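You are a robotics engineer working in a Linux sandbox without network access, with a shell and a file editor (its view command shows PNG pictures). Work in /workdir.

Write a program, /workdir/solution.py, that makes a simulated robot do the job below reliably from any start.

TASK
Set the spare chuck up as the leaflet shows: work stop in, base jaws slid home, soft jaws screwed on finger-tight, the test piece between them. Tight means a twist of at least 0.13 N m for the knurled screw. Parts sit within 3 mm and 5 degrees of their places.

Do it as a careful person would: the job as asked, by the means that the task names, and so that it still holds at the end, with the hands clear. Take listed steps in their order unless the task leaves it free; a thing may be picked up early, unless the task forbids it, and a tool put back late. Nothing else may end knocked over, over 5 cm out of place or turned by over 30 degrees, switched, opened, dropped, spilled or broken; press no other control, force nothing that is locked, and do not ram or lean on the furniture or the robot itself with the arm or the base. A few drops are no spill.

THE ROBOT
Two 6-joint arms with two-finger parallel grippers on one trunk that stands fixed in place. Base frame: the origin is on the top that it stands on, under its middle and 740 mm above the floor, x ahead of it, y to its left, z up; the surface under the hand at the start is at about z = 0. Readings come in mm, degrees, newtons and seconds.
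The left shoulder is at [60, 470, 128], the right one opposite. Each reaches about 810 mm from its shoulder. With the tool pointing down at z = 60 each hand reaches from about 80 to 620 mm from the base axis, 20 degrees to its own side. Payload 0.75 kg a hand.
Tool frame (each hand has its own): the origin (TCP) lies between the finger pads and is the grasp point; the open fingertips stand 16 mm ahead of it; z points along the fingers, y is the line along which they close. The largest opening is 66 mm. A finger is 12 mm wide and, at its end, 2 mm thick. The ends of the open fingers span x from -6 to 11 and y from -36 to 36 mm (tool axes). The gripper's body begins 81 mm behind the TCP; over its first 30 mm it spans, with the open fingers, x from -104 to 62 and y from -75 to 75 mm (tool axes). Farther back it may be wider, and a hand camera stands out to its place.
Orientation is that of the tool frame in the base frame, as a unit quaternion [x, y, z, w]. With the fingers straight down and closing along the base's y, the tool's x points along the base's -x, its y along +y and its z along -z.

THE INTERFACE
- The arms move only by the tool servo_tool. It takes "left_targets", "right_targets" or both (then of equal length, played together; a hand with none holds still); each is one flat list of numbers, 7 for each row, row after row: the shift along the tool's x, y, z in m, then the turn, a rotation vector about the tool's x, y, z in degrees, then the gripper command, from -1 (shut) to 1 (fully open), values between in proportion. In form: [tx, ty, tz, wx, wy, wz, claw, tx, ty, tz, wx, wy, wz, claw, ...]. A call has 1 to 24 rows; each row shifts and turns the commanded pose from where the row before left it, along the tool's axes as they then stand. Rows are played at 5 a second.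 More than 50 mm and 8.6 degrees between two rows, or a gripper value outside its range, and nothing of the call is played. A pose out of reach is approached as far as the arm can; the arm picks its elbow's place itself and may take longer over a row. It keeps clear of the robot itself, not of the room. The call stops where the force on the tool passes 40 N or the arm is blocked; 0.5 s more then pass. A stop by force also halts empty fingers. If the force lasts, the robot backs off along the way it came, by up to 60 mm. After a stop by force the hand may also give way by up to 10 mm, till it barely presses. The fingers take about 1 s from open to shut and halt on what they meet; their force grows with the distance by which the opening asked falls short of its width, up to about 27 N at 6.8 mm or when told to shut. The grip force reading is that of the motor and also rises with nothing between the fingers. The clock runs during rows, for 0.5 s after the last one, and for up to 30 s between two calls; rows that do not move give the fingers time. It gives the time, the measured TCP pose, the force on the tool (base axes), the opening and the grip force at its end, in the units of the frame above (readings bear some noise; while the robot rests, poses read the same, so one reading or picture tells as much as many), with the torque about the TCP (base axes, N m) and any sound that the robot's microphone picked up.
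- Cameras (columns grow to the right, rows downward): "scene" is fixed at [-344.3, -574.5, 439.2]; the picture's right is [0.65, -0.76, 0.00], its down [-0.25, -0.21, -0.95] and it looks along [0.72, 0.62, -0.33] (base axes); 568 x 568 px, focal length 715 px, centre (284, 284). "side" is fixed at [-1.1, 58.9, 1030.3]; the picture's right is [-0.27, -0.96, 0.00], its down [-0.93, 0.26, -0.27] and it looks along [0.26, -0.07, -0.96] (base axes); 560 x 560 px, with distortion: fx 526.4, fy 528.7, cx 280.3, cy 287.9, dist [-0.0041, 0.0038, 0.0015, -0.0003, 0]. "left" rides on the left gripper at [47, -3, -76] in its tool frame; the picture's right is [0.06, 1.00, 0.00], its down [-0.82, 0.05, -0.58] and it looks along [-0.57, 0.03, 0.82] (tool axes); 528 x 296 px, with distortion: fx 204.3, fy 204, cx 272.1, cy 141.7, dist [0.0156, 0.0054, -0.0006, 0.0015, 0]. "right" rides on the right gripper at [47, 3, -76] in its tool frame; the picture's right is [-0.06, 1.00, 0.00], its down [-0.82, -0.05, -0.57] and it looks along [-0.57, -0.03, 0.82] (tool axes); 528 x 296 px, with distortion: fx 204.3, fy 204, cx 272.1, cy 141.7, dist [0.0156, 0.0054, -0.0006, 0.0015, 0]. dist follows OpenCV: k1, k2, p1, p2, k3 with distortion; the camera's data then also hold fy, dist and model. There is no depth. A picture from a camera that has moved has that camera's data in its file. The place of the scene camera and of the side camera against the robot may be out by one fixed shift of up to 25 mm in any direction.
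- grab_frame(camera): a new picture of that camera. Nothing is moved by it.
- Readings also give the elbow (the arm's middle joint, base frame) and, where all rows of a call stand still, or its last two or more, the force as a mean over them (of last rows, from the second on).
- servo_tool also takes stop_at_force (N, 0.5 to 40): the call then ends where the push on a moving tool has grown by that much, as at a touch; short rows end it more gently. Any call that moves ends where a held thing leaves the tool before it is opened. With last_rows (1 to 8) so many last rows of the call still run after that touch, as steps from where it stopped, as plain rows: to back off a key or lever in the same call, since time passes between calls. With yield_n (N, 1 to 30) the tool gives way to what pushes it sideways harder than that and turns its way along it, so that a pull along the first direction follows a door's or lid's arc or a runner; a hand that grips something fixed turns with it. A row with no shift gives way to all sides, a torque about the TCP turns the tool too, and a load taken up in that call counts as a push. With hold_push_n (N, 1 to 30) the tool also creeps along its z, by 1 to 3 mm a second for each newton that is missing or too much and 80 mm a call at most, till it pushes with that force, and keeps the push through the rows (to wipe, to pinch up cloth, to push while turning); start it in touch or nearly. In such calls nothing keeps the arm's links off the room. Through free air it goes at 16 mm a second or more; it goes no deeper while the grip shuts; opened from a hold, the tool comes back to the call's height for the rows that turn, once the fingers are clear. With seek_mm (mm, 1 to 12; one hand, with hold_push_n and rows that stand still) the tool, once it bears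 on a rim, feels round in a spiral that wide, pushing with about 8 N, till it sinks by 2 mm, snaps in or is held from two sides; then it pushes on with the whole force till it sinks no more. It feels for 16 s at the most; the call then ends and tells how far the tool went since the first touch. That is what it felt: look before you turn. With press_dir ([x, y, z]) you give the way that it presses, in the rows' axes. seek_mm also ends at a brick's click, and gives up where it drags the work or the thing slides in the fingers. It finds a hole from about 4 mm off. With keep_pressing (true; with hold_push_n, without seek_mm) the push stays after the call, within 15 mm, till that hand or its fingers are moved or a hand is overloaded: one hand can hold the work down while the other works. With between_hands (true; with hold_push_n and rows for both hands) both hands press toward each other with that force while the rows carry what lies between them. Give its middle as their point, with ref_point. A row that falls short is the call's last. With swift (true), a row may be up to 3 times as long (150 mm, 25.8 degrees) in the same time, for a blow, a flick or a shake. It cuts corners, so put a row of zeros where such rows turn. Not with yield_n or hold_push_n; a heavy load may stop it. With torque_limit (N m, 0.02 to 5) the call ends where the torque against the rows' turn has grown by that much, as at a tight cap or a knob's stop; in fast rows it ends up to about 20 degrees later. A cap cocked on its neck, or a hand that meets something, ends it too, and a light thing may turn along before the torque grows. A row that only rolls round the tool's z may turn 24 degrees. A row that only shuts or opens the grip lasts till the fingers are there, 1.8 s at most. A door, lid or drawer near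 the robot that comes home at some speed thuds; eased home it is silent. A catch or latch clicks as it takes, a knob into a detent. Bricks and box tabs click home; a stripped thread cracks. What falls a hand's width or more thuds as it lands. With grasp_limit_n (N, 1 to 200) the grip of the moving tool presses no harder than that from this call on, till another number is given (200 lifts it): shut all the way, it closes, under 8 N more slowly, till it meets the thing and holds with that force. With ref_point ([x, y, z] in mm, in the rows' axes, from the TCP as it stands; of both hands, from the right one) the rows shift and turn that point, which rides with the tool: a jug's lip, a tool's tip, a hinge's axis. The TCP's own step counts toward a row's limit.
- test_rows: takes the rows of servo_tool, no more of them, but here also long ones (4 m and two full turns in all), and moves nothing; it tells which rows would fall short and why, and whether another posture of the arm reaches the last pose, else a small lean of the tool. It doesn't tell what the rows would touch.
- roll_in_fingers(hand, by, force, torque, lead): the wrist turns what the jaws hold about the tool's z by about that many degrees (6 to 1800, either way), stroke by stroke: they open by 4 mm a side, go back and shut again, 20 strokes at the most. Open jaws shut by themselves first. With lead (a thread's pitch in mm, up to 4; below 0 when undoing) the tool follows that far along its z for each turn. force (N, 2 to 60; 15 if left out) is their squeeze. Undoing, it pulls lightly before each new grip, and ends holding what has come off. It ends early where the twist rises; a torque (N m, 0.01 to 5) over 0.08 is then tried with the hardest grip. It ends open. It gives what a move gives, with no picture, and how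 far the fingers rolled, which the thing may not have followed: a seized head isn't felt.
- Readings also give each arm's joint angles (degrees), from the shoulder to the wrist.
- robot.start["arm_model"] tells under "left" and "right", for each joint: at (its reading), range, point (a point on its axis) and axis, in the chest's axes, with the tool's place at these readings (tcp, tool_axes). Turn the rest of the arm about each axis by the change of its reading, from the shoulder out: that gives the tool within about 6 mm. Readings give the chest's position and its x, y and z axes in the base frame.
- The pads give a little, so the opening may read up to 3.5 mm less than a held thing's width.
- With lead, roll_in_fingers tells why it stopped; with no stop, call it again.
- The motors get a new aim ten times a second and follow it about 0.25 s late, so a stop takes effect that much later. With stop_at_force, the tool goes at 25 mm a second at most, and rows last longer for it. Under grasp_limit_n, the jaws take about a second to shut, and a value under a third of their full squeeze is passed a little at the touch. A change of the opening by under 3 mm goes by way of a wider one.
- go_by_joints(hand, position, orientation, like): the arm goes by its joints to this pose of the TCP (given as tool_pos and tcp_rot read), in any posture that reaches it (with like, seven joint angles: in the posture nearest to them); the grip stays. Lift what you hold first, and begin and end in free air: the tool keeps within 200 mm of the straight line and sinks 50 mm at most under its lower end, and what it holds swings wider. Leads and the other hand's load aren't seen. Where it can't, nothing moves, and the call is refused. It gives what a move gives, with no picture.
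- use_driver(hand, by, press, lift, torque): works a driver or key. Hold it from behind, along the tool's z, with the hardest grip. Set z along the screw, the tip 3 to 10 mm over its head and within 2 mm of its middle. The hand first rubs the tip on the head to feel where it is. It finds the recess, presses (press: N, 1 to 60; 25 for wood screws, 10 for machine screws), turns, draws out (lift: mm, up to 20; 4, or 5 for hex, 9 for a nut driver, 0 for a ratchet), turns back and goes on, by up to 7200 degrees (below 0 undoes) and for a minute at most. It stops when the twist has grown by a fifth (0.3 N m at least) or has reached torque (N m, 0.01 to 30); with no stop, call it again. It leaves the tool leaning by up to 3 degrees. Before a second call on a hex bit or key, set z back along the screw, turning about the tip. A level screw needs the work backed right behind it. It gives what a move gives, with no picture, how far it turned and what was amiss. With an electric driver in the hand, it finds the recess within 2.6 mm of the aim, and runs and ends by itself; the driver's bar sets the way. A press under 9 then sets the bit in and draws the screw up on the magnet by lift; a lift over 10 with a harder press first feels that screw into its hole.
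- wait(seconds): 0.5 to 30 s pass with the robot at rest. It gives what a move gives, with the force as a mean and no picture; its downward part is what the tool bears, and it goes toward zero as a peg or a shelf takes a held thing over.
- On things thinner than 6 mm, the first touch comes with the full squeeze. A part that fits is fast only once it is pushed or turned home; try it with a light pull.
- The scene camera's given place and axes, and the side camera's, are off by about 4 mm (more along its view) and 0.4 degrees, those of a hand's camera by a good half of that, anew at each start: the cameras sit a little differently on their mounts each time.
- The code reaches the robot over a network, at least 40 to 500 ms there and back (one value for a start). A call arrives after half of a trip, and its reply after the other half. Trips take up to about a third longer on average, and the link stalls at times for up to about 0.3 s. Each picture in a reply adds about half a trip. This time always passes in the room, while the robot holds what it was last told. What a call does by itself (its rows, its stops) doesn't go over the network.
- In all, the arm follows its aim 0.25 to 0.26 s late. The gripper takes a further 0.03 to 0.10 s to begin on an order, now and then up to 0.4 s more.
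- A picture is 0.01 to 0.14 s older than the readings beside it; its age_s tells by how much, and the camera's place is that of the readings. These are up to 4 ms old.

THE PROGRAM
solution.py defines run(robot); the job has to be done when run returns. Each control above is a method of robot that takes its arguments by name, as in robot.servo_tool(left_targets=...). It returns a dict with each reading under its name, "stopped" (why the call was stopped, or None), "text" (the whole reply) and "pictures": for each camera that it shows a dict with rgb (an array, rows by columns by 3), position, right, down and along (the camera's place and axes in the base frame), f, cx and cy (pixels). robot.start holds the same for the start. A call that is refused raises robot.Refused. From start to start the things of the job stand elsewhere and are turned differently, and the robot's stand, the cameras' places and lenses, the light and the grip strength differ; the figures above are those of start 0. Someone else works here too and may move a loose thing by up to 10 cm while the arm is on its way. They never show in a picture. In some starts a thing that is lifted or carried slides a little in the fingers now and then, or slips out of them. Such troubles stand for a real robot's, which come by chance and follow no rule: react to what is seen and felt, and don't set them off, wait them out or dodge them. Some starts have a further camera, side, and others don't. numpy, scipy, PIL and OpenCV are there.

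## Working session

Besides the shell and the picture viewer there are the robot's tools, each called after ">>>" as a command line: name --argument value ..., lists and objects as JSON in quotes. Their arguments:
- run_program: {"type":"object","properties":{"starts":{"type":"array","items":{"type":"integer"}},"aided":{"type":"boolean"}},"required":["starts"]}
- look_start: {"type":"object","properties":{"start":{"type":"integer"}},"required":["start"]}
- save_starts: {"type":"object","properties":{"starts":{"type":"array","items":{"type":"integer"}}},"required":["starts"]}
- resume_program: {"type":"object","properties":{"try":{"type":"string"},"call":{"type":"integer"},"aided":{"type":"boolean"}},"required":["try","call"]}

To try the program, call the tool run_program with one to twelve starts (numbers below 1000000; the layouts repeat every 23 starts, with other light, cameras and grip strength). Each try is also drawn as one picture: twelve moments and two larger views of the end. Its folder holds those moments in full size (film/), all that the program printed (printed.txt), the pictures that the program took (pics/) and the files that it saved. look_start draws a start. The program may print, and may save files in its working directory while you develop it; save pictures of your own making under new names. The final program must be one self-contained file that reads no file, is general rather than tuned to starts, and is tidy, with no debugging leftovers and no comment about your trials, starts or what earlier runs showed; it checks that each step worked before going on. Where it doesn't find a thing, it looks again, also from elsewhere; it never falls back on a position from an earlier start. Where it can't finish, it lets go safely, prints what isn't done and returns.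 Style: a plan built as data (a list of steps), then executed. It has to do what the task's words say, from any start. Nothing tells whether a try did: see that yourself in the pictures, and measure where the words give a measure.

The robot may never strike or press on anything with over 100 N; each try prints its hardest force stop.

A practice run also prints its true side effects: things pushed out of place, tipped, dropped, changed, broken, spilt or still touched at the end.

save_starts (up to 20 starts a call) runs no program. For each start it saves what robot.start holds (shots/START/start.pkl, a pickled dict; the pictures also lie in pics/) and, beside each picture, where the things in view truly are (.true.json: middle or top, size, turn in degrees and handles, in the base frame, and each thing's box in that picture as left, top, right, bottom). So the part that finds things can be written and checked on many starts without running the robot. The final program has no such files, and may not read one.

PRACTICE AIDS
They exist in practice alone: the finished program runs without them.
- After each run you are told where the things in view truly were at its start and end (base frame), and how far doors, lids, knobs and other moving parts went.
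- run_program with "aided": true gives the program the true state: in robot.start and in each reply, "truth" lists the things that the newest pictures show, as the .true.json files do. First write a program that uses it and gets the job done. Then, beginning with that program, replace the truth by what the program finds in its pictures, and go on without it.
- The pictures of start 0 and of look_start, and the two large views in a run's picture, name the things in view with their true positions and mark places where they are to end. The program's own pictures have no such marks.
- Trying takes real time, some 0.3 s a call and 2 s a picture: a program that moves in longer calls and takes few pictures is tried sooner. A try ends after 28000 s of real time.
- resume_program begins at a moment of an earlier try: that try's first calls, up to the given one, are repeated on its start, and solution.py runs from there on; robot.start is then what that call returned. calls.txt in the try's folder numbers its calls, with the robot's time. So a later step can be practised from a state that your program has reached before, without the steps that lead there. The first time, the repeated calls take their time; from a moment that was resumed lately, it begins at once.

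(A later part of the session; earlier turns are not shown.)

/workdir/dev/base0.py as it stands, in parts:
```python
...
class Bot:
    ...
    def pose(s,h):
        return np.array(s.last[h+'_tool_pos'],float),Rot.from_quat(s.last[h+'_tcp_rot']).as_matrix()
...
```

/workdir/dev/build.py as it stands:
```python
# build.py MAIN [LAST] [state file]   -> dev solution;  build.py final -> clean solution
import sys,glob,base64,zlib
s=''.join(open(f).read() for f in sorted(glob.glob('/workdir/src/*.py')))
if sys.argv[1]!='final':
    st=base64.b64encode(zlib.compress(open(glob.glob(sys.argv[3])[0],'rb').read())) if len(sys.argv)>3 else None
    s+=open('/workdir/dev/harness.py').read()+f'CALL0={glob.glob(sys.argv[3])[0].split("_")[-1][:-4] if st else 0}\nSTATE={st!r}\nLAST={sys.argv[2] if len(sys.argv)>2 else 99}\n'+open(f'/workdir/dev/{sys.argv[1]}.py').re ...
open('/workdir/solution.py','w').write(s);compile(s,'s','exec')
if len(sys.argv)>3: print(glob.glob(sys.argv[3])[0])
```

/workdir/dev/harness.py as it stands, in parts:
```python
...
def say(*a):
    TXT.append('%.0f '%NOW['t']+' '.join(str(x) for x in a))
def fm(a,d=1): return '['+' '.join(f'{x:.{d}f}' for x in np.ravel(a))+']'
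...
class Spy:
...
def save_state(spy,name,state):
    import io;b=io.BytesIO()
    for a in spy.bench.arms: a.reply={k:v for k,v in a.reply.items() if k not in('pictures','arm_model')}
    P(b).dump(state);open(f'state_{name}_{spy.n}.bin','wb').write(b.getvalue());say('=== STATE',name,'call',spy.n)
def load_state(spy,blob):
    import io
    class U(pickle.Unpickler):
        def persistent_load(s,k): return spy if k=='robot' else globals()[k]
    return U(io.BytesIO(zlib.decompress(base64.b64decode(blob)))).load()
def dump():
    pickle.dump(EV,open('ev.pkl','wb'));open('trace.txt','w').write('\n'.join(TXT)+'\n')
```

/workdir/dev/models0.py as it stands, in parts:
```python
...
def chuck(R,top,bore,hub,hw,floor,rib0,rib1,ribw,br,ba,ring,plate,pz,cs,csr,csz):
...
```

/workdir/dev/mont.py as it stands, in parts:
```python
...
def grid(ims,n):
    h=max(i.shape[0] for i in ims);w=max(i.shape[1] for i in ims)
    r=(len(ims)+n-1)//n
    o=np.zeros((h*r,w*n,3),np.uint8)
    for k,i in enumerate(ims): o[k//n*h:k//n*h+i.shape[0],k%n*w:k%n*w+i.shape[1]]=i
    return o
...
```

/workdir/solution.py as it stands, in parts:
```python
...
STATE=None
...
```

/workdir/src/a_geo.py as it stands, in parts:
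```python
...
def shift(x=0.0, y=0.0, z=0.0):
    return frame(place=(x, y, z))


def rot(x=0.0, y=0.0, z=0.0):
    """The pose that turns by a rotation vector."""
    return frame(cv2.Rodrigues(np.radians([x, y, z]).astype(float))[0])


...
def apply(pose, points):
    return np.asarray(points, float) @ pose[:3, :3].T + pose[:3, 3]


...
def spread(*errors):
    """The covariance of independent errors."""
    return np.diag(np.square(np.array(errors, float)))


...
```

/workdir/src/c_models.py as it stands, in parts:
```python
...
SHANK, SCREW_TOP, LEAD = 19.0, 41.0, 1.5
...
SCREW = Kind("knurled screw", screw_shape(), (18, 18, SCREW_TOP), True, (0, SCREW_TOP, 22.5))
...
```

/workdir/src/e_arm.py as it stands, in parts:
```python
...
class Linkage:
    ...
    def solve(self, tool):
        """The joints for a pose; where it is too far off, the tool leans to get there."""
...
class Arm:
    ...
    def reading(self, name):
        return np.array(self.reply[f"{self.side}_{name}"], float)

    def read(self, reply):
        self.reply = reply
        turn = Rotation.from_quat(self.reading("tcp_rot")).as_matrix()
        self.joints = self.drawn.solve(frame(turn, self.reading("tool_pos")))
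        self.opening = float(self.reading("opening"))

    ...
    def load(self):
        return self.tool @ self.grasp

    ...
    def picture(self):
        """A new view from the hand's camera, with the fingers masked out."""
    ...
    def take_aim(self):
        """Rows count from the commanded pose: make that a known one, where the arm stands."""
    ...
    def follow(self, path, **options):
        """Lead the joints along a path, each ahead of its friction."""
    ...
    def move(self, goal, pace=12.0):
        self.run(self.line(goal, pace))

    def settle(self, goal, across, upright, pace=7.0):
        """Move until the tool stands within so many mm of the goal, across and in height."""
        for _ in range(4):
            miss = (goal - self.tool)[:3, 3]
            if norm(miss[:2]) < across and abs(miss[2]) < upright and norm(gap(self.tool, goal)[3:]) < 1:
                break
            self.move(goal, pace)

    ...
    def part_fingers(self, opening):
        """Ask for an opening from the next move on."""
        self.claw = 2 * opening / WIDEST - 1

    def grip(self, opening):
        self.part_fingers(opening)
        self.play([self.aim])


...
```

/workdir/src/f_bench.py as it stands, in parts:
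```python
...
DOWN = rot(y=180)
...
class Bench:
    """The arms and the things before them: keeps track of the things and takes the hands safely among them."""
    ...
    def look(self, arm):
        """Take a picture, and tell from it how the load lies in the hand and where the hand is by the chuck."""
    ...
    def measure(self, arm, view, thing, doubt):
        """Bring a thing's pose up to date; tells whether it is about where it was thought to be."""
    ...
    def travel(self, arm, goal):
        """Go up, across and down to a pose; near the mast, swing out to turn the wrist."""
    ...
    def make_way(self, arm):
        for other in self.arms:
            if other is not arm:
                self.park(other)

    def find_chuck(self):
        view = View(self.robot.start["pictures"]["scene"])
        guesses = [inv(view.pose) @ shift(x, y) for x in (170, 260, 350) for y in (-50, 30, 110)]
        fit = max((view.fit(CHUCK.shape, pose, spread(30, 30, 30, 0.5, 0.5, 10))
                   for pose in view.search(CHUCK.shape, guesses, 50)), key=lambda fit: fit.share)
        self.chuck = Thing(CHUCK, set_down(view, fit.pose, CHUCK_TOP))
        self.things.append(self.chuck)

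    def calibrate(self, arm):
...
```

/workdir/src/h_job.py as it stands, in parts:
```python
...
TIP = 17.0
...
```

```bash
cd /workdir && python3 - <<'E'
import pickle
EV=pickle.load(open('runs/014_start0/ev.pkl','rb'))
P=[e for e in EV if e[0]=='pic']
T=P[46][4]
print(type(T), T.keys() if isinstance(T,dict) else '')
T=T['things'] if isinstance(T,dict) else T
for t in T:
    if 'screw' in t['name'] and 'holder' not in t['name']: print(t)
for i in range(39,47):
    T=P[i][4];T=T['things'] if isinstance(T,dict) else T
    print(i,[(t['centre'],t['yaw'],t['foot_top_z']) for t in T if t['name']=='knurled screw'][:1])
E
```

```text
<class 'list'> 
{'name': 'knurled screw', 'centre': [221.0, 50.0, 97.0], 'size': [18.0, 18.0, 41.0], 'yaw': 122.0, 'tilt': 0, 'foot_top_z': [76.0, 118.0]}
{'name': 'knurled screw', 'centre': [318.0, 107.0, 102.0], 'size': [18.0, 18.0, 41.0], 'yaw': 30.0, 'tilt': 0, 'foot_top_z': [82.0, 123.0]}
{'name': 'knurled screw', 'centre': [316.0, -5.0, 102.0], 'size': [18.0, 18.0, 41.0], 'yaw': 61.0, 'tilt': 0, 'foot_top_z': [82.0, 123.0]}
39 [([222.0, 50.0, 102.0], -30.0, [82.0, 123.0])]
40 [([222.0, 50.0, 101.0], 1.0, [80.0, 122.0])]
41 [([222.0, 50.0, 100.0], 30.0, [79.0, 120.0])]
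42 [([222.0, 50.0, 98.0], 61.0, [78.0, 119.0])]
43 [([222.0, 50.0, 97.0], 139.0, [76.0, 118.0])]
44 [([222.0, 50.0, 97.0], 136.0, [76.0, 118.0])]
45 [([222.0, 50.0, 97.0], 135.0, [76.0, 118.0])]
46 [([221.0, 50.0, 97.0], 122.0, [76.0, 118.0])]
```

```bash
cd /workdir
cat > dev/m3.py <<'E'
def run(robot):
    spy=Spy(robot)
    try:
        bench,first,seats=load_state(spy,STATE);spy.bench=bench
        arm=bench.arms[0];arm.read(robot.start);arm.part_fingers(25);arm.take_aim()
        screw=seats[SCREW.name,180];screw.pose=shift(z=-5.3)@screw.pose
        bench.measure(arm,bench.look(arm),screw,spread(1.5,1.5,1.5,1,1,1))
        def yaw():
            T=arm.reply.get('truth') or []
            return [t['yaw'] for t in T if t['name']==SCREW.name and t['centre'][0]<250]
        def st(): return 'T%.2f q%.0f o%.1f g%.1f z%.1f y%s %s'%(arm.reading('ft_torque')[2],arm.joints[5],arm.opening,arm.reading('finger_force'),arm.tool[2,3]-TIP,yaw(),'STOP' if arm.reply['stopped'] else '')
        def over(tip,wrist,xo):
            tool=shift(*apply(screw.pose,(0,0,SCREW_TOP-4))[:2],tip+TIP)@DOWN
            return tool@rot(z=wrist)@shift(-xo)
        def rows(n,d,**k):
            r=spy.servo_tool(left_targets=[0,0,0,0,0,d,arm.claw]*n,**k);arm.read(r);s=st();stop=r['stopped']
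            if stop: arm.take_aim()
            else: arm.aim=arm.aim+np.eye(6)[5]*n*d
            return s,stop
        arm.move(over(122,-30,0))
        print(st())
        for tip in (111,104,99):
            arm.settle(over(122,-30,0),1,2);bench.measure(arm,bench.look(arm),screw,spread(1.5,1.5,1.5,1,1,1))
            arm.settle(over(tip,10,0),1,1.2);arm.grip(0);arm.follow([arm.joints]);print('tip',tip,st())
            print('back',rows(5,-8)[0]);print('fwd',rows(5,4)[0])
            for i in range(5): print('f',rows(2,3)[0])
            print('slow',rows(20,.5)[0]);print('rest',rows(5,0)[0]);print('rest',rows(5,0)[0])
            for lim in (.1,.13,.16,.2):
                arm.grip(25);arm.settle(over(tip,-25,0),1,1.2);arm.grip(0);arm.follow([arm.joints])
                print('lim',lim,rows(16,3,torque_limit=lim)[0])
            arm.grip(25);arm.settle(over(tip,-25,0),1,1.2);arm.grip(0);arm.follow([arm.joints])
            print('fast',rows(3,20)[0])
            arm.grip(25)
        for tq in (.13,.2,.3):
            arm.take_aim();arm.settle(over(104,-10,0),1,1.2);arm.grip(0);arm.follow([arm.joints]);print('back',rows(3,-8)[0])
            r=spy.roll_in_fingers(hand='left',by=60,force=60,torque=tq,lead=1.5);arm.read(r);arm.part_fingers(25)
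            print(tq,st(),' '.join(l for l in r['text'].split('\n') if not l.startswith(('time','left_','right_','chest')))[:400])
    except Exception: print(traceback.format_exc()[-700:])
    finally: dump()
E
python3 dev/build.py m3 99 'runs/014_start0/state_10_*'; sed -n 244,248p runs/014_start0/calls.txt | cut -c1-150
```

```text
runs/014_start0/state_10_205.bin
244 430.4 s servo_tool
245 434.1 s servo_tool
246 434.3 s grab_frame
247 435.8 s servo_tool
248 436.9 s servo_tool
```

>>> resume_program --try "014_start0" --call 245 --aided true

```text
start 0: the program ran to its end; ended at 696 s after 156 calls; force stops 0; side effects: none; picture: runs/015_start0/film.png
truly, at the start (base frame, mm): work stop middle [418.0, 185.0, 17.0], turned -116.0 degrees; base jaw middle [218.0, 205.0, 21.0], turned -159.0 degrees; soft jaw middle [186.0, -137.0, 15.0], turned -27.0 degrees; base jaw middle [217.0, 273.0, 21.0], turned 140.0 degrees; soft jaw middle [282.0, -127.0, 15.0], turned -6.0 degrees; base jaw middle [330.0, 320.0, 21.0], turned 170.0 degrees; soft jaw middle [252.0, -280.0, 15.0], turned -1.0 degrees; test piece middle [361.0, 384.0, 24.0], turned -95.0 degrees; knurled screw middle [377.0, -195.0, 25.0], turned -93.0 degrees; knurled screw middle [374.0, -245.0, 25.0], turned -93.0 degrees; knurled screw middle [372.0, -294.0, 25.0], turned -93.0 degrees; screw holder middle [374.0, -245.0, 12.0], turned -93.0 degrees; parts bin middle [535.0, -440.0, 63.0], turned -90.0 degrees; leaflet middle [570.0, 34.0, 133.0], turned -90.0 degrees
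truly, at the end (base frame, mm): work stop middle [285.0, 50.0, 69.0], turned 41.0 degrees; base jaw middle [224.0, 50.0, 69.0], turned 179.0 degrees; soft jaw middle [226.0, 50.0, 97.0], turned 179.0 degrees; base jaw middle [316.0, 104.0, 69.0], turned 60.0 degrees; soft jaw middle [315.0, 102.0, 97.0], turned 61.0 degrees; base jaw middle [315.0, -2.0, 69.0], turned -60.0 degrees; soft jaw middle [313.0, 0.0, 97.0], turned -60.0 degrees; test piece middle [361.0, 384.0, 24.0], turned -95.0 degrees; knurled screw middle [221.0, 50.0, 97.0], turned 134.0 degrees; knurled screw middle [318.0, 107.0, 102.0], turned 30.0 degrees; knurled screw middle [316.0, -5.0, 102.0], turned 61.0 degrees; screw holder middle [374.0, -245.0, 12.0], turned -93.0 degrees; parts bin middle [535.0, -440.0, 63.0], turned -90.0 degrees; leaflet middle [570.0, 34.0, 133.0], turned -90.0 degrees
7 o16.6 g26.8 z111.3 y[144.0] 
f T0.10 q-62 o16.6 g27.3 z111.3 y[141.0] 
f T0.17 q-56 o16.6 g26.9 z111.4 y[140.0] 
f T0.11 q-49 o16.6 g26.5 z111.5 y[139.0] 
slow T0.09 q-39 o16.6 g27.3 z111.6 y[139.0] 
rest T0.08 q-39 o16.6 g26.9 z111.7 y[139.0] 
rest T0.08 q-39 o16.6 g26.9 z111.7 y[139.0] 
lim 0.1 T-0.03 q-85 o16.6 g26.7 z112.2 y[139.0] STOP
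lim 0.13 T-0.04 q-82 o16.6 g27.2 z111.5 y[139.0] STOP
lim 0.16 T-0.02 q-79 o16.6 g27.0 z111.8 y[138.0] STOP
lim 0.2 T0.12 q-47 o16.6 g27.4 z111.7 y[137.0] 
fast T0.17 q-35 o16.6 g26.7 z110.9 y[137.0] 
tip 104 T0.02 q-59 o16.6 g27.3 z102.7 y[137.0] 
back T-0.12 q-98 o16.6 g26.7 z102.8 y[139.0] 
fwd T0.21 q-80 o16.6 g27.7 z103.0 y[137.0] 
f T0.17 q-74 o16.6 g26.5 z102.9 y[137.0] 
f T0.13 q-68 o16.6 g27.0 z103.1 y[137.0] 
f T0.11 q-61 o16.6 g26.9 z103.3 y[136.0] 
f T0.18 q-56 o16.6 g27.0 z103.6 y[136.0] 
f T0.17 q-50 o16.6 g27.2 z103.6 y[136.0] 
slow T0.11 q-40 o16.6 g26.9 z103.8 y[136.0] 
rest T0.12 q-40 o16.6 g26.4 z103.7 y[136.0] 
rest T0.09 q-40 o16.6 g26.9 z103.7 y[136.0] 
lim 0.1 T-0.04 q-92 o16.6 g26.5 z103.4 y[137.0] STOP
lim 0.13 T-0.01 q-80 o16.6 g26.5 z104.7 y[136.0] STOP
lim 0.16 T-0.02 q-78 o16.6 g27.1 z104.2 y[136.0] STOP
lim 0.2 T0.18 q-47 o16.6 g26.9 z104.7 y[134.0] 
fast T0.16 q-35 o16.9 g26.6 z104.2 y[134.0] 
tip 99 T0.04 q-59 o16.6 g26.4 z98.1 y[134.0] 
back T-0.12 q-98 o16.6 g27.4 z98.2 y[137.0] 
fwd T0.16 q-80 o16.6 g26.9 z98.3 y[135.0] 
f T0.21 q-74 o16.6 g26.9 z98.4 y[134.0] 
f T0.16 q-68 o16.6 g27.3 z98.4 y[134.0] 
f T0.10 q-62 o16.6 g26.6 z98.5 y[134.0] 
f T0.16 q-56 o16.6 g27.0 z98.5 y[134.0] 
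f T0.18 q-50 o16.6 g27.0 z98.5 y[134.0] 
slow T0.10 q-40 o16.6 g26.6 z98.6 y[134.0] 
rest T0.08 q-40 o16.6 g26.9 z98.6 y[134.0] 
rest T0.03 q-40 o16.6 g27.0 z98.7 y[134.0] 
lim 0.1 T-0.15 q-93 o16.6 g26.5 z99.0 y[135.0] STOP
lim 0.13 T-0.17 q-90 o16.6 g27.0 z99.1 y[135.0] STOP
lim 0.16 T-0.02 q-77 o16.6 g27.8 z99.6 y[134.0] STOP
lim 0.2 T0.18 q-47 o16.6 g27.0 z99.6 y[133.0] 
fast T0.11 q-35 o16.9 g26.7 z98.4 y[133.0] 
back T-0.13 q-102 o16.6 g27.2 z104.8 y[135.0] 
0.13 T-0.03 q-94 o26.6 g0.0 z105.0 y[135.0] STOP fingers rolled: 0.0 strokes: 2 stopped: the twist at the wrist rose to the torque asked for
back T-0.13 q-102 o16.6 g27.0 z103.3 y[135.0] 
0.2 T0.00 q-76 o26.6 g0.1 z103.6 y[135.0] STOP fingers rolled: 25.0 strokes: 2 stopped: the twist at the wrist rose to the torque asked for
back T-0.12 q-102 o16.6 g26.6 z104.3 y[136.0] 
0.3 T0.03 q-43 o26.6 g0.0 z104.7 y[134.0]  fingers rolled: 60.0 strokes: 1
```

```bash
cd /workdir && head -8 runs/015_start0/printed.txt; awk '/STATE 10 /,/STATE 12 /' runs/014_start20/trace.txt | grep -v 'look chuck' | cut -c1-150 | head -120
```

```text
T0.03 q-99 o24.5 g0.1 z121.3 y[139.0] 
tip 111 T0.03 q-59 o16.6 g26.6 z111.0 y[139.0] 
back T-0.04 q-98 o16.6 g27.3 z111.0 y[172.0] 
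fwd T0.06 q-79 o16.6 g27.1 z111.2 y[154.0] 
f T0.07 q-74 o16.6 g27.1 z111.2 y[148.0] 
f T0.08 q-67 o16.6 g26.8 z111.3 y[144.0] 
f T0.10 q-62 o16.6 g27.3 z111.3 y[141.0] 
f T0.17 q-56 o16.6 g26.9 z111.4 y[140.0] 
364 === STATE 10 call 213
369 214  travel<tighten 21 r [118.2 0.2 148.5] o25.7 F[1 1 1] T0.00 q-165 
369   pic 39 measure knurled screw 0.92 140 [-0.0 0.0 0.4 0.3 -0.4 0.0]
371 216  move<settle 4 r [118.2 -0.8 128.3] o25.7 F[-0 1 2] T0.00 q-165 
372 217  move<settle 2 r [118.9 0.6 129.6] o25.7 F[1 0 1] T0.00 q-165 
373 218  grip<tighten 1 r [119.2 0.6 129.6] o16.6 F[0 -5 1] T0.03 q-165 
374 219  press<tighten 2 r [119.2 0.5 129.5] o16.6 F[-0 -2 5] T0.03 q-165 
374 left 6.228425351843924
378 220  roll<tighten 15 r [118.7 0.1 128.0] o16.6 F[0 1 5] T0.02 q164 
379 221  roll<tighten 1 r [118.7 0.1 128.0] o16.6 F[1 0 8] T0.01 q165 
380 222  grip<tighten 1 r [118.7 0.0 127.1] o24.6 F[0 1 2] T0.03 q165 
381 223  move<tighten 2 r [118.9 0.9 135.2] o24.6 F[0 -0 -3] T0.01 q165 
385 224  roll<tighten 15 r [118.6 0.8 138.5] o24.6 F[-0 0 -1] T-0.03 q-165 
385   pic 40 measure knurled screw 0.91 138 [0.5 -0.0 -1.2 0.2 -0.1 0.0]
386 226  move<settle 3 r [119.2 0.3 131.0] o24.6 F[1 6 1] T0.02 q-165 
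388 227  move<settle 2 r [119.6 0.0 128.7] o24.6 F[-0 -2 -1] T-0.01 q-165 
389 228  grip<tighten 1 r [119.3 0.0 128.7] o16.7 F[0 -2 1] T-0.01 q-165 
390 229  press<tighten 2 r [119.3 0.0 128.7] o16.7 F[-1 -2 3] T-0.03 q-165 
390 left 5.079766499829589
393 230  roll<tighten 15 r [118.8 0.3 127.3] o16.7 F[0 -1 3] T-0.01 q165 
394 231  roll<tighten 1 r [118.8 0.3 127.3] o16.7 F[1 -1 3] T0.05 q165 
395 232  grip<tighten 1 r [118.7 -0.3 125.2] o24.8 F[-0 -2 0] T0.02 q165 
396 233  move<tighten 2 r [119.0 0.2 133.8] o24.8 F[-1 -1 -3] T-0.02 q165 
400 234  roll<tighten 15 r [118.6 -0.3 137.5] o24.8 F[-0 4 1] T-0.01 q-164 
400   pic 41 measure knurled screw 0.91 139 [0.1 0.2 -1.4 0.1 -0.1 0.0]
402 236  move<settle 3 r [119.3 -1.7 129.1] o24.8 F[1 3 2] T0.01 q-165 
403 237  move<settle 2 r [118.6 -1.6 128.2] o24.8 F[0 -5 -0] T0.02 q-165 
404 238  move<settle 2 r [118.7 -0.7 128.2] o24.8 F[-1 -3 -0] T-0.03 q-165 
405 239  grip<tighten 1 r [118.9 -0.5 128.4] o16.4 F[-1 -5 -0] T-0.01 q-165 
406 240  press<tighten 2 r [119.1 -0.6 128.4] o16.4 F[-0 -3 3] T0.01 q-165 
406 left 3.6843397388576307
410 241  roll<tighten 15 r [118.7 -0.5 127.0] o16.4 F[-0 -1 1] T-0.01 q164 
411 242  roll<tighten 1 r [118.7 -0.4 127.0] o16.4 F[-1 -3 4] T0.01 q165 
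412 243  grip<tighten 1 r [118.1 -0.6 126.2] o25.4 F[-1 -0 0] T0.05 q165 
413 244  move<tighten 2 r [118.6 0.1 133.7] o25.4 F[-0 0 -2] T-0.01 q165 
416 245  roll<tighten 15 r [117.6 0.3 139.4] o25.4 F[1 3 -1] T-0.02 q-165 
416   pic 42 measure knurled screw 0.93 141 [-0.0 0.0 -1.5 0.0 0.1 0.0]
418 247  move<settle 3 r [118.5 -2.2 129.1] o25.4 F[-0 2 2] T0.03 q-165 
419 248  move<settle 2 r [118.7 -1.0 128.2] o25.4 F[0 -3 -0] T0.02 q-165 
420 249  grip<tighten 1 r [118.5 -0.9 128.1] o16.7 F[-1 -3 -1] T-0.04 q-165 
421 250  press<tighten 2 r [118.5 -0.8 128.1] o16.7 F[-0 -2 4] T-0.05 q-165 
421 left 2.211980329745643
425 251  roll<tighten 15 r [118.5 -1.0 126.4] o16.8 F[-1 -0 4] T0.18 q164 
426 252  roll<tighten 1 r [118.5 -1.0 126.3] o16.6 F[0 0 7] T0.12 q164 
427 253  grip<tighten 1 r [117.8 -1.2 125.9] o24.6 F[-0 -1 0] T0.01 q165 
428 254  move<tighten 2 r [118.0 0.0 135.0] o24.6 F[0 -0 -1] T-0.01 q165 
432 255  roll<tighten 15 r [117.1 0.3 139.1] o24.6 F[-0 0 -1] T0.00 q-165 
432   pic 43 measure knurled screw 0.93 142 [0.1 -0.2 -1.0 0.0 -0.3 0.0]
433 257  move<settle 3 r [118.7 -1.3 128.1] o24.6 F[-1 1 2] T0.00 q-165 
434 258  move<settle 2 r [118.6 0.5 128.5] o24.6 F[1 -0 1] T0.02 q-165 
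436 259  grip<tighten 1 r [118.8 0.6 128.5] o16.5 F[-0 -4 0] T0.01 q-165 
436 260  press<tighten 2 r [118.8 0.7 128.5] o16.5 F[1 1 8] T0.02 q-165 
436 left 1.1889760508766187
439 261  roll<tighten 5 r [122.8 -0.9 127.9] o12.4 F[-0 1 2] T-0.04 q-99 stopped in row 5 (right hand): the torque grew by the amount asked; the comma
440 262 go_by take_aim<roll 0 r [124.0 -1.2 128.3] o0.0 F[-1 0 -1] T-0.02 q-99 
441 263  roll<tighten 6 r [124.0 -1.3 128.3] o0.0 F[0 2 0] T-0.01 q-99 stopped in row 1 (right hand): the held thing left the tool; the commanded pose
442 264 go_by take_aim<roll 0 r [124.0 -1.3 128.3] o0.0 F[1 1 0] T-0.02 q-99 
443 265  roll<tighten 6 r [124.8 -1.1 128.4] o0.0 F[0 -0 -1] T0.04 q-95 
445 266  roll<tighten 6 r [124.3 -1.5 128.0] o0.0 F[-0 -1 -2] T0.00 q-91 
447 267  roll<tighten 6 r [124.7 -1.8 128.2] o0.0 F[-1 -1 -0] T0.03 q-87 
448 268  grip<tighten 1 r [124.4 -1.3 128.0] o24.9 F[-1 3 4] T0.00 q-87 
450 269  move<tighten 3 r [125.2 -5.3 149.0] o25.0 F[-1 0 -2] T0.00 q-87 
450   pic 44 measure knurled screw 0.94 144 [5.3 -2.8 -0.0 -0.6 0.8 -0.0]
450 TIGHT [6.0 -2.8 1.2 -0.1 -0.1 -0.0]
450 === STATE 11 call 270
455 271  travel<park 23 r [279.7 -397.9 231.4] o25.0 F[2 1 2] T-0.01 q14 
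459 272  travel<tighten 15 l [215.6 52.6 152.4] o25.2 F[-0 -1 2] T0.05 q-165 
459   pic 45 measure knurled screw 0.96 147 [-0.1 -0.2 0.1 -0.1 0.3 0.0]
461 274  move<settle 5 l [215.9 53.0 132.0] o25.2 F[0 -1 1] T0.00 q-165 
462 275  move<settle 2 l [214.7 53.7 127.9] o25.2 F[1 -5 2] T0.00 q-165 
463 276  grip<tighten 1 l [215.1 54.0 127.9] o16.7 F[1 -2 0] T0.05 q-165 
464 277  press<tighten 2 l [215.3 54.1 127.4] o16.7 F[0 -0 7] T0.02 q-165 
464 left 5.77628044276824
468 278  roll<tighten 15 l [215.7 55.0 126.7] o16.7 F[-1 0 2] T0.00 q164 
469 279  roll<tighten 1 l [215.7 55.0 126.6] o16.7 F[-1 0 5] T0.00 q165 
470 280  grip<tighten 1 l [216.1 55.3 126.5] o24.8 F[-0 1 -0] T0.02 q165 
471 281  move<tighten 2 l [215.4 58.2 135.1] o24.8 F[-0 -1 -2] T0.01 q165 
475 282  roll<tighten 15 l [216.7 56.8 140.0] o24.8 F[2 -2 -1] T0.03 q-165 
475   pic 46 measure knurled screw 0.94 136 [-0.1 0.0 -0.8 0.1 0.3 -0.0]
476 284  move<settle 3 l [213.7 53.7 130.0] o24.8 F[0 -1 2] T0.00 q-165 
477 285  grip<tighten 1 l [214.2 53.2 129.2] o16.6 F[1 0 9] T0.00 q-165 
478 286  press<tighten 2 l [214.2 53.2 129.2] o16.6 F[-1 0 3] T-0.02 q-165 
478 left 5.01640628813513
482 287  roll<tighten 15 l [215.8 55.2 127.7] o16.6 F[1 -1 0] T0.02 q164 
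483 288  roll<tighten 1 l [215.8 55.1 127.6] o16.6 F[2 2 1] T0.00 q165 
484 289  grip<tighten 1 l [215.3 55.0 127.5] o24.6 F[0 -0 1] T0.00 q165 
485 290  move<tighten 2 l [215.2 55.1 135.2] o24.6 F[-0 -0 -1] T0.00 q165 
489 291  roll<tighten 15 l [215.7 55.0 138.1] o24.6 F[0 -1 -0] T0.00 q-165 
489   pic 47 measure knurled screw 0.93 142 [0.2 -0.4 -1.4 -0.2 0.1 0.0]
490 293  move<settle 3 l [214.5 53.6 129.8] o24.6 F[0 -0 2] T0.03 q-165 
491 294  grip<tighten 1 l [214.6 53.8 129.1] o16.7 F[1 2 4] T-0.03 q-165 
492 295  press<tighten 2 l [214.6 53.8 129.1] o16.7 F[-1 3 5] T-0.03 q-165 
492 left 3.656897038529621
496 296  roll<tighten 15 l [215.5 54.9 127.8] o16.7 F[-0 0 12] T-0.03 q164 
497 297  roll<tighten 1 l [215.5 54.9 127.8] o16.7 F[0 -1 13] T0.05 q165 
498 298  grip<tighten 1 l [215.6 54.8 127.4] o24.8 F[-0 -1 2] T0.04 q165 
499 299  move<tighten 2 l [214.7 56.7 133.3] o24.8 F[0 0 -3] T0.01 q164 
503 300  roll<tighten 15 l [215.9 55.4 138.9] o24.8 F[-0 -1 -1] T0.01 q-165 
503   pic 48 measure knurled screw 0.95 145 [-0.8 0.6 -1.3 0.1 -0.0 0.0]
504 302  move<settle 3 l [214.8 55.6 130.0] o24.8 F[1 0 2] T-0.02 q-165 
506 303  grip<tighten 1 l [215.1 55.5 128.4] o16.7 F[-2 3 4] T0.02 q-165 
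507 304  press<tighten 2 l [215.1 55.5 128.4] o16.7 F[-0 -1 12] T0.05 q-165 
507 left 2.3812298493318735
510 305  roll<tighten 15 l [215.6 56.1 127.3] o16.8 F[1 -1 6] T0.22 q164 
511 306  roll<tighten 1 l [215.6 56.1 127.3] o16.7 F[0 -2 8] T0.16 q164 
512 307  grip<tighten 1 l [215.4 56.4 126.8] o24.8 F[-1 1 0] T0.04 q165 
513 308  move<tighten 2 l [214.6 57.7 132.6] o24.8 F[0 -0 -3] T0.00 q165 
517 309  roll<tighten 15 l [215.5 57.1 137.8] o24.8 F[-1 -2 -2] T0.00 q-165 
517   pic 49 measure knurled screw 0.93 142 [-0.2 0.7 -1.2 -0.1 0.1 0.0]
518 311  move<settle 3 l [216.4 55.3 131.3] o24.8 F[1 0 2] T0.00 q-165 
520 312  move<settle 2 l [214.9 56.0 127.7] o24.8 F[-1 5 -1] T-0.03 q-165 
521 313  move<settle 2 l [215.2 54.0 130.4] o24.8 F[1 -1 -1] T0.01 q-165 
522 314  move<settle 2 l [216.3 55.7 129.0] o24.8 F[1 -1 -0] T-0.02 q-165 
523 315  grip<tighten 1 l [215.8 55.7 128.9] o16.7 F[1 -3 3] T0.00 q-165 
524 316  press<tighten 2 l [215.8 55.7 128.8] o16.7 F[1 -1 7] T0.01 q-165 
524 left 1.2143652761584747
527 317  roll<tighten 5 l [217.7 56.6 127.4] o16.7 F[0 -1 3] T-0.14 q-81 stopped in row 5 (left hand): the torque grew by the amount asked; the comman
528 318 go_by take_aim<roll 0 l [217.7 56.6 127.5] o16.7 F[1 -2 2] T0.05 q-81 
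529 319  roll<tighten 6 l [217.6 56.6 127.6] o16.7 F[-1 2 0] T0.15 q-78 
531 320  roll<tighten 6 l [217.4 56.5 128.0] o16.7 F[-0 2 2] T0.06 q-73 
```

```bash
cd /workdir
python3 - <<'E'
import json,glob,numpy as np
for s in range(23):
    D={}
    for f in glob.glob(f'shots/{s}/**/*.true.json',recursive=True):
        T=json.load(open(f));T=T['things'] if isinstance(T,dict) else T
        for t in T: D[(t['name'],tuple(t['centre']))]=t
    o=[]
    for (n,c),t in D.items():
        if n not in('base jaw','soft jaw','knurled screw','work stop','test piece','screw holder'): o.append(f"{n} {[int(x) for x in c]} {int(t['yaw'])}"+(str(t['size']) if s<2 else ''))
    print(s,'; '.join(sorted(o)))
E
```

```text
0 leaflet [570, 34, 133] -90[420.0, 193.0, 265.0]; parts bin [535, -440, 63] -90[150.0, 235.0, 125.0]
1 leaflet [446, 35, 133] -85[420.0, 193.0, 265.0]; parts bin [435, -440, 63] -90[150.0, 235.0, 125.0]
2 leaflet [569, 108, 133] -90; parts bin [535, -390, 63] -90
3 leaflet [566, -5, 133] -89; parts bin [535, -440, 63] -90
4 
5 leaflet [519, 12, 133] -90; parts bin [485, -490, 63] -90
6 leaflet [464, 90, 133] -90; parts bin [435, -390, 63] -90
7 leaflet [569, 0, 133] -90; parts bin [535, -490, 63] -90
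8 leaflet [595, 77, 133] -86; parts bin [585, -390, 63] -90
9 g clamp [495, 390, 13] -80; leaflet [461, -42, 133] -89; parts bin [435, -540, 63] -90
10 leaflet [619, 50, 133] -90; parts bin [585, -440, 63] -90
11 g clamp [595, 440, 13] -80; leaflet [565, -88, 133] -90; parts bin [535, -490, 63] -90
12 leaflet [519, 50, 133] -90; parts bin [485, -440, 63] -90
13 leaflet [566, 90, 133] -90; parts bin [535, -390, 63] -90
14 leaflet [514, 37, 133] -92; parts bin [485, -440, 63] -90
15 leaflet [493, 70, 133] -90; parts bin [485, -440, 63] -90
16 leaflet [569, 50, 133] -90; parts bin [535, -440, 63] -90
17 leaflet [619, 100, 133] -90; parts bin [585, -390, 63] -90
18 leaflet [508, 27, 133] -86; parts bin [485, -440, 63] -90
19 leaflet [511, 32, 133] -89; parts bin [485, -390, 63] -90
20 g clamp [495, 440, 13] -80; leaflet [433, 44, 133] -93; parts bin [435, -490, 63] -90
21 leaflet [506, 40, 133] -92; parts bin [485, -440, 63] -90
22 leaflet [608, 55, 133] -93; parts bin [585, -440, 63] -90
```

```bash
cd /workdir && cat dev/mont.py && python3 - <<'E'
import sys;sys.path.insert(0,'dev')
from mont import grid
import cv2,glob
ims=[]
for s in (3,8,11,14):
    for c in('left','right'): ims.append(cv2.imread(glob.glob(f'shots/{s}/pics/*{c}.png')[0]))
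cv2.imwrite('v/a.png',grid(ims,2))
E
```

```text
import pickle,numpy as np,cv2,sys
def grid(ims,n):
    h=max(i.shape[0] for i in ims);w=max(i.shape[1] for i in ims)
    r=(len(ims)+n-1)//n
    o=np.zeros((h*r,w*n,3),np.uint8)
    for k,i in enumerate(ims): o[k//n*h:k//n*h+i.shape[0],k%n*w:k%n*w+i.shape[1]]=i
    return o
if __name__=='__main__':
  for c in ['scene','side','left']:
    for a in range(2):
        ims=[]
        for s in range(a*12,min(23,a*12+12)):
            d=pickle.load(open(f'shots/{s}/start.pkl','rb'))
            if c in d['pictures']: ims.append(d['pictures'][c]['rgb'][:,:,::-1])
        cv2.imwrite(f'v/{c}{a}.png',grid(ims,4 if c!='left' else 3))
```

View /workdir/v/a.png

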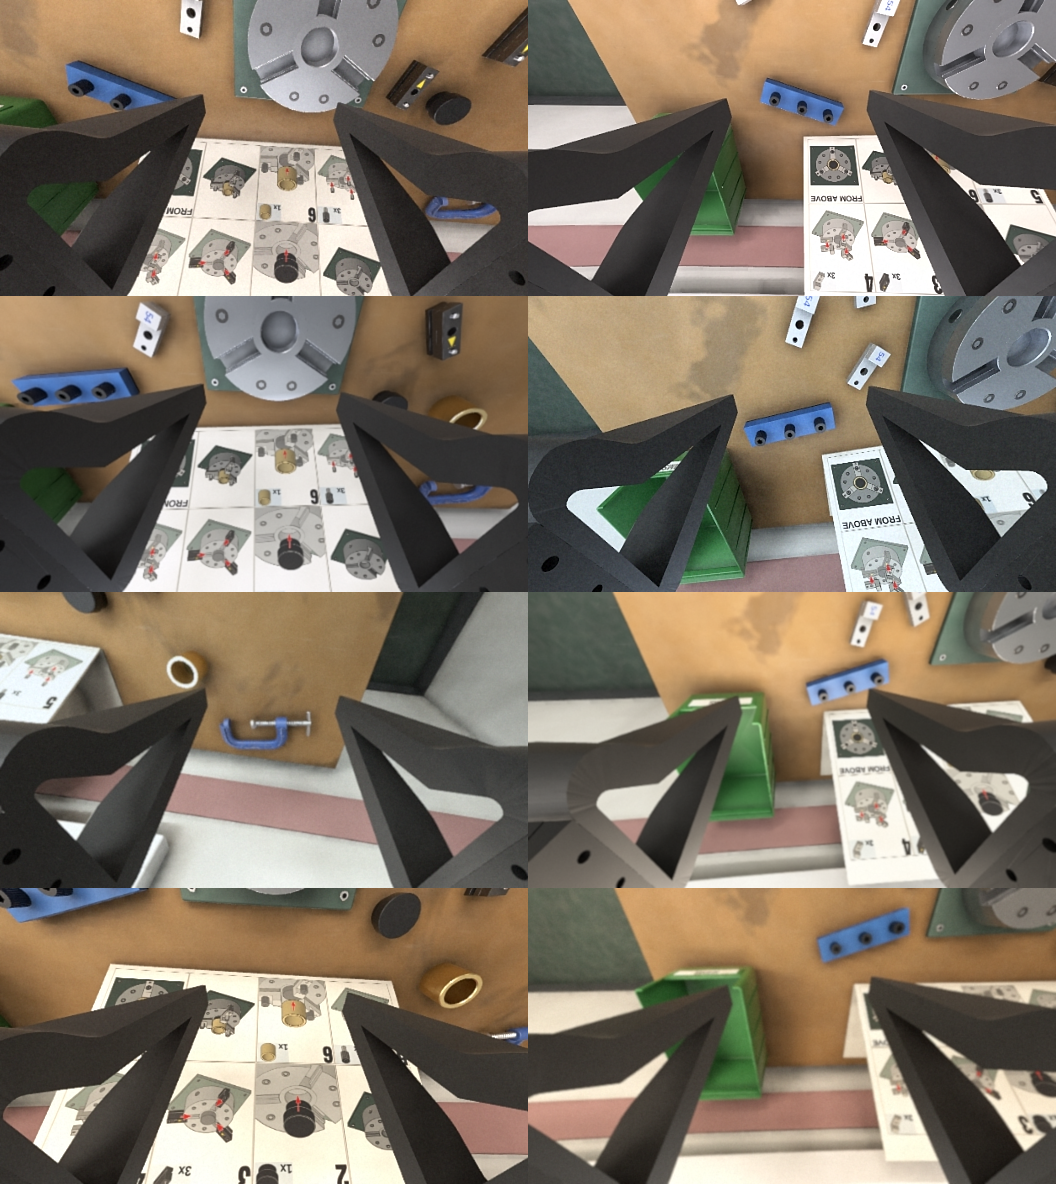

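```bash
cd /workdir && tail -14 runs/014_start17/trace.txt | cut -c1-230; for r in runs/01[0-4]*/; do echo $r; grep see_load $r/trace.txt | awk '{n=NF; gsub(/[\[\]]/,""); a=$(NF-5);c=$(NF-3);e=$(NF-1); if (a*a+c*c>6 || e*e>16) print}'; done
```

```text
152 77  grip<let_go 1 l [375.9 153.7 121.5] o65.9 F[1 -1 -2]  
152   pic 16 look chuck 0.98 113 [0.1 -0.3 0.1 -0.0 -0.0 0.0]
152   pic 16 measure base jaw 0.79 190 [-0.2 0.2 0.4 -0.1 -0.1 0.1]
152 DONE base jaw [-0.2 0.2 0.4 -0.1 -0.1 0.1]
152 === STATE 3 call 78
152 PLAN base jaw left pitch 10 slack 17 [-55 48 41 -0 86 5] cpu 0.0
157 79  travel<pick 17 l [340.6 352.0 78.8] o37.8 F[1 -0 2]  
157   pic 17 measure base jaw 0.78 237 [0.1 1.1 1.2 0.0 0.1 -0.6]
160 81  move<settle 6 l [341.1 353.4 45.7] o37.8 F[0 -0 2]  
161 82  move<settle 2 l [339.9 352.1 44.3] o37.8 F[0 0 1]  
162 83  grip<pick 1 l [339.7 351.5 43.7] o19.9 F[0 1 8]  
164 84  move<pick 5 l [-282.4 119.9 -21.7 -0.2 0.5 34.8] o19.9 F[0 1 -5]  
167 85  travel<slide 14 l [-65.6 81.0 87.0 -0.1 0.3 12.8] o0.0 F[3 -3 1]  heard: thud stopped in row 9 (left hand): the held thing left the tool; the commanded pose is now the measured one
168 86 go_by take_aim<travel 0 l [-67.8 82.4 88.5 -0.0 0.2 13.0] o0.0 F[-1 2 -1]  
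runs/010_start0/
runs/011_start0/
runs/012_start0/
runs/013_start0/
runs/014_start0/
90   pic 11 see_load base jaw 0.68 182 -2.9 0.1 -0.5 0.1 6.2 -0.0
161   pic 19 see_load base jaw 0.66 170 -2.3 -0.2 -0.1 -0.3 4.7 0.1
runs/014_start17/
60   pic 7 see_load work stop 0.87 109 1.1 0.1 -2.4 0.0 -0.7 -0.0
90   pic 10 see_load base jaw 0.85 202 -1.2 -0.3 -4.7 -0.4 1.9 -0.1
100   pic 11 see_load base jaw 0.76 208 -3.2 0.0 -0.7 -0.0 6.7 0.1
runs/014_start20/
655   pic 58 see_load test piece 0.69 181 -1.7 0.0 2.0 -0.0 0.6 0.0
runs/014_start5/
135   pic 15 see_load base jaw 0.76 193 -2.3 0.2 -0.5 0.3 5.6 -0.2
733   pic 60 see_load test piece 0.69 178 -0.6 0.6 3.4 1.0 0.6 0.0
```

```bash
cd /workdir && cat > dev/m4.py <<'E'
def run(robot):
    spy=Spy(robot)
    try:
        bench=spy.bench=Bench(spy)
        bench.find_chuck();say('chuck',fm(bench.chuck.pose[:3,3]))
        for arm in bench.arms[::-1]:
            bench.calibrate(arm);say(arm.side,fm(arm.built.errors),len(arm.mount_gaps))
        off=np.r_[bench.chuck.pose[:2,3]-(np.round((bench.chuck.pose[:2,3]-(35,0))/50)*50+(35,0)),0]
        G=shift(*bench.chuck.pose[:2,3],100)@DOWN
        say('off',off,[fm((G-a.drawn.tool(a.built.solve(G)))[:3,3]) for a in bench.arms],[fm(a.built.errors[:3]) for a in bench.arms],[len(a.built.sightings) for a in bench.arms])
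        for y in (420,330,240,150,60,-60,-150,-240,-330):
            arm=bench.arms[y<0];bench.make_way(arm)
            bench.travel(arm,shift(270,y,210)@rot(z=-90*np.sign(y))@DOWN);arm.picture()
        save_state(spy,0,(bench,0,{}))
        for arm in bench.arms:
            arm.grip(0);say('grip',arm.reading('finger_force'))
    except Exception: print(traceback.format_exc()[-700:])
    finally: dump()
E
python3 dev/build.py m4
```

```text
(no output)
```

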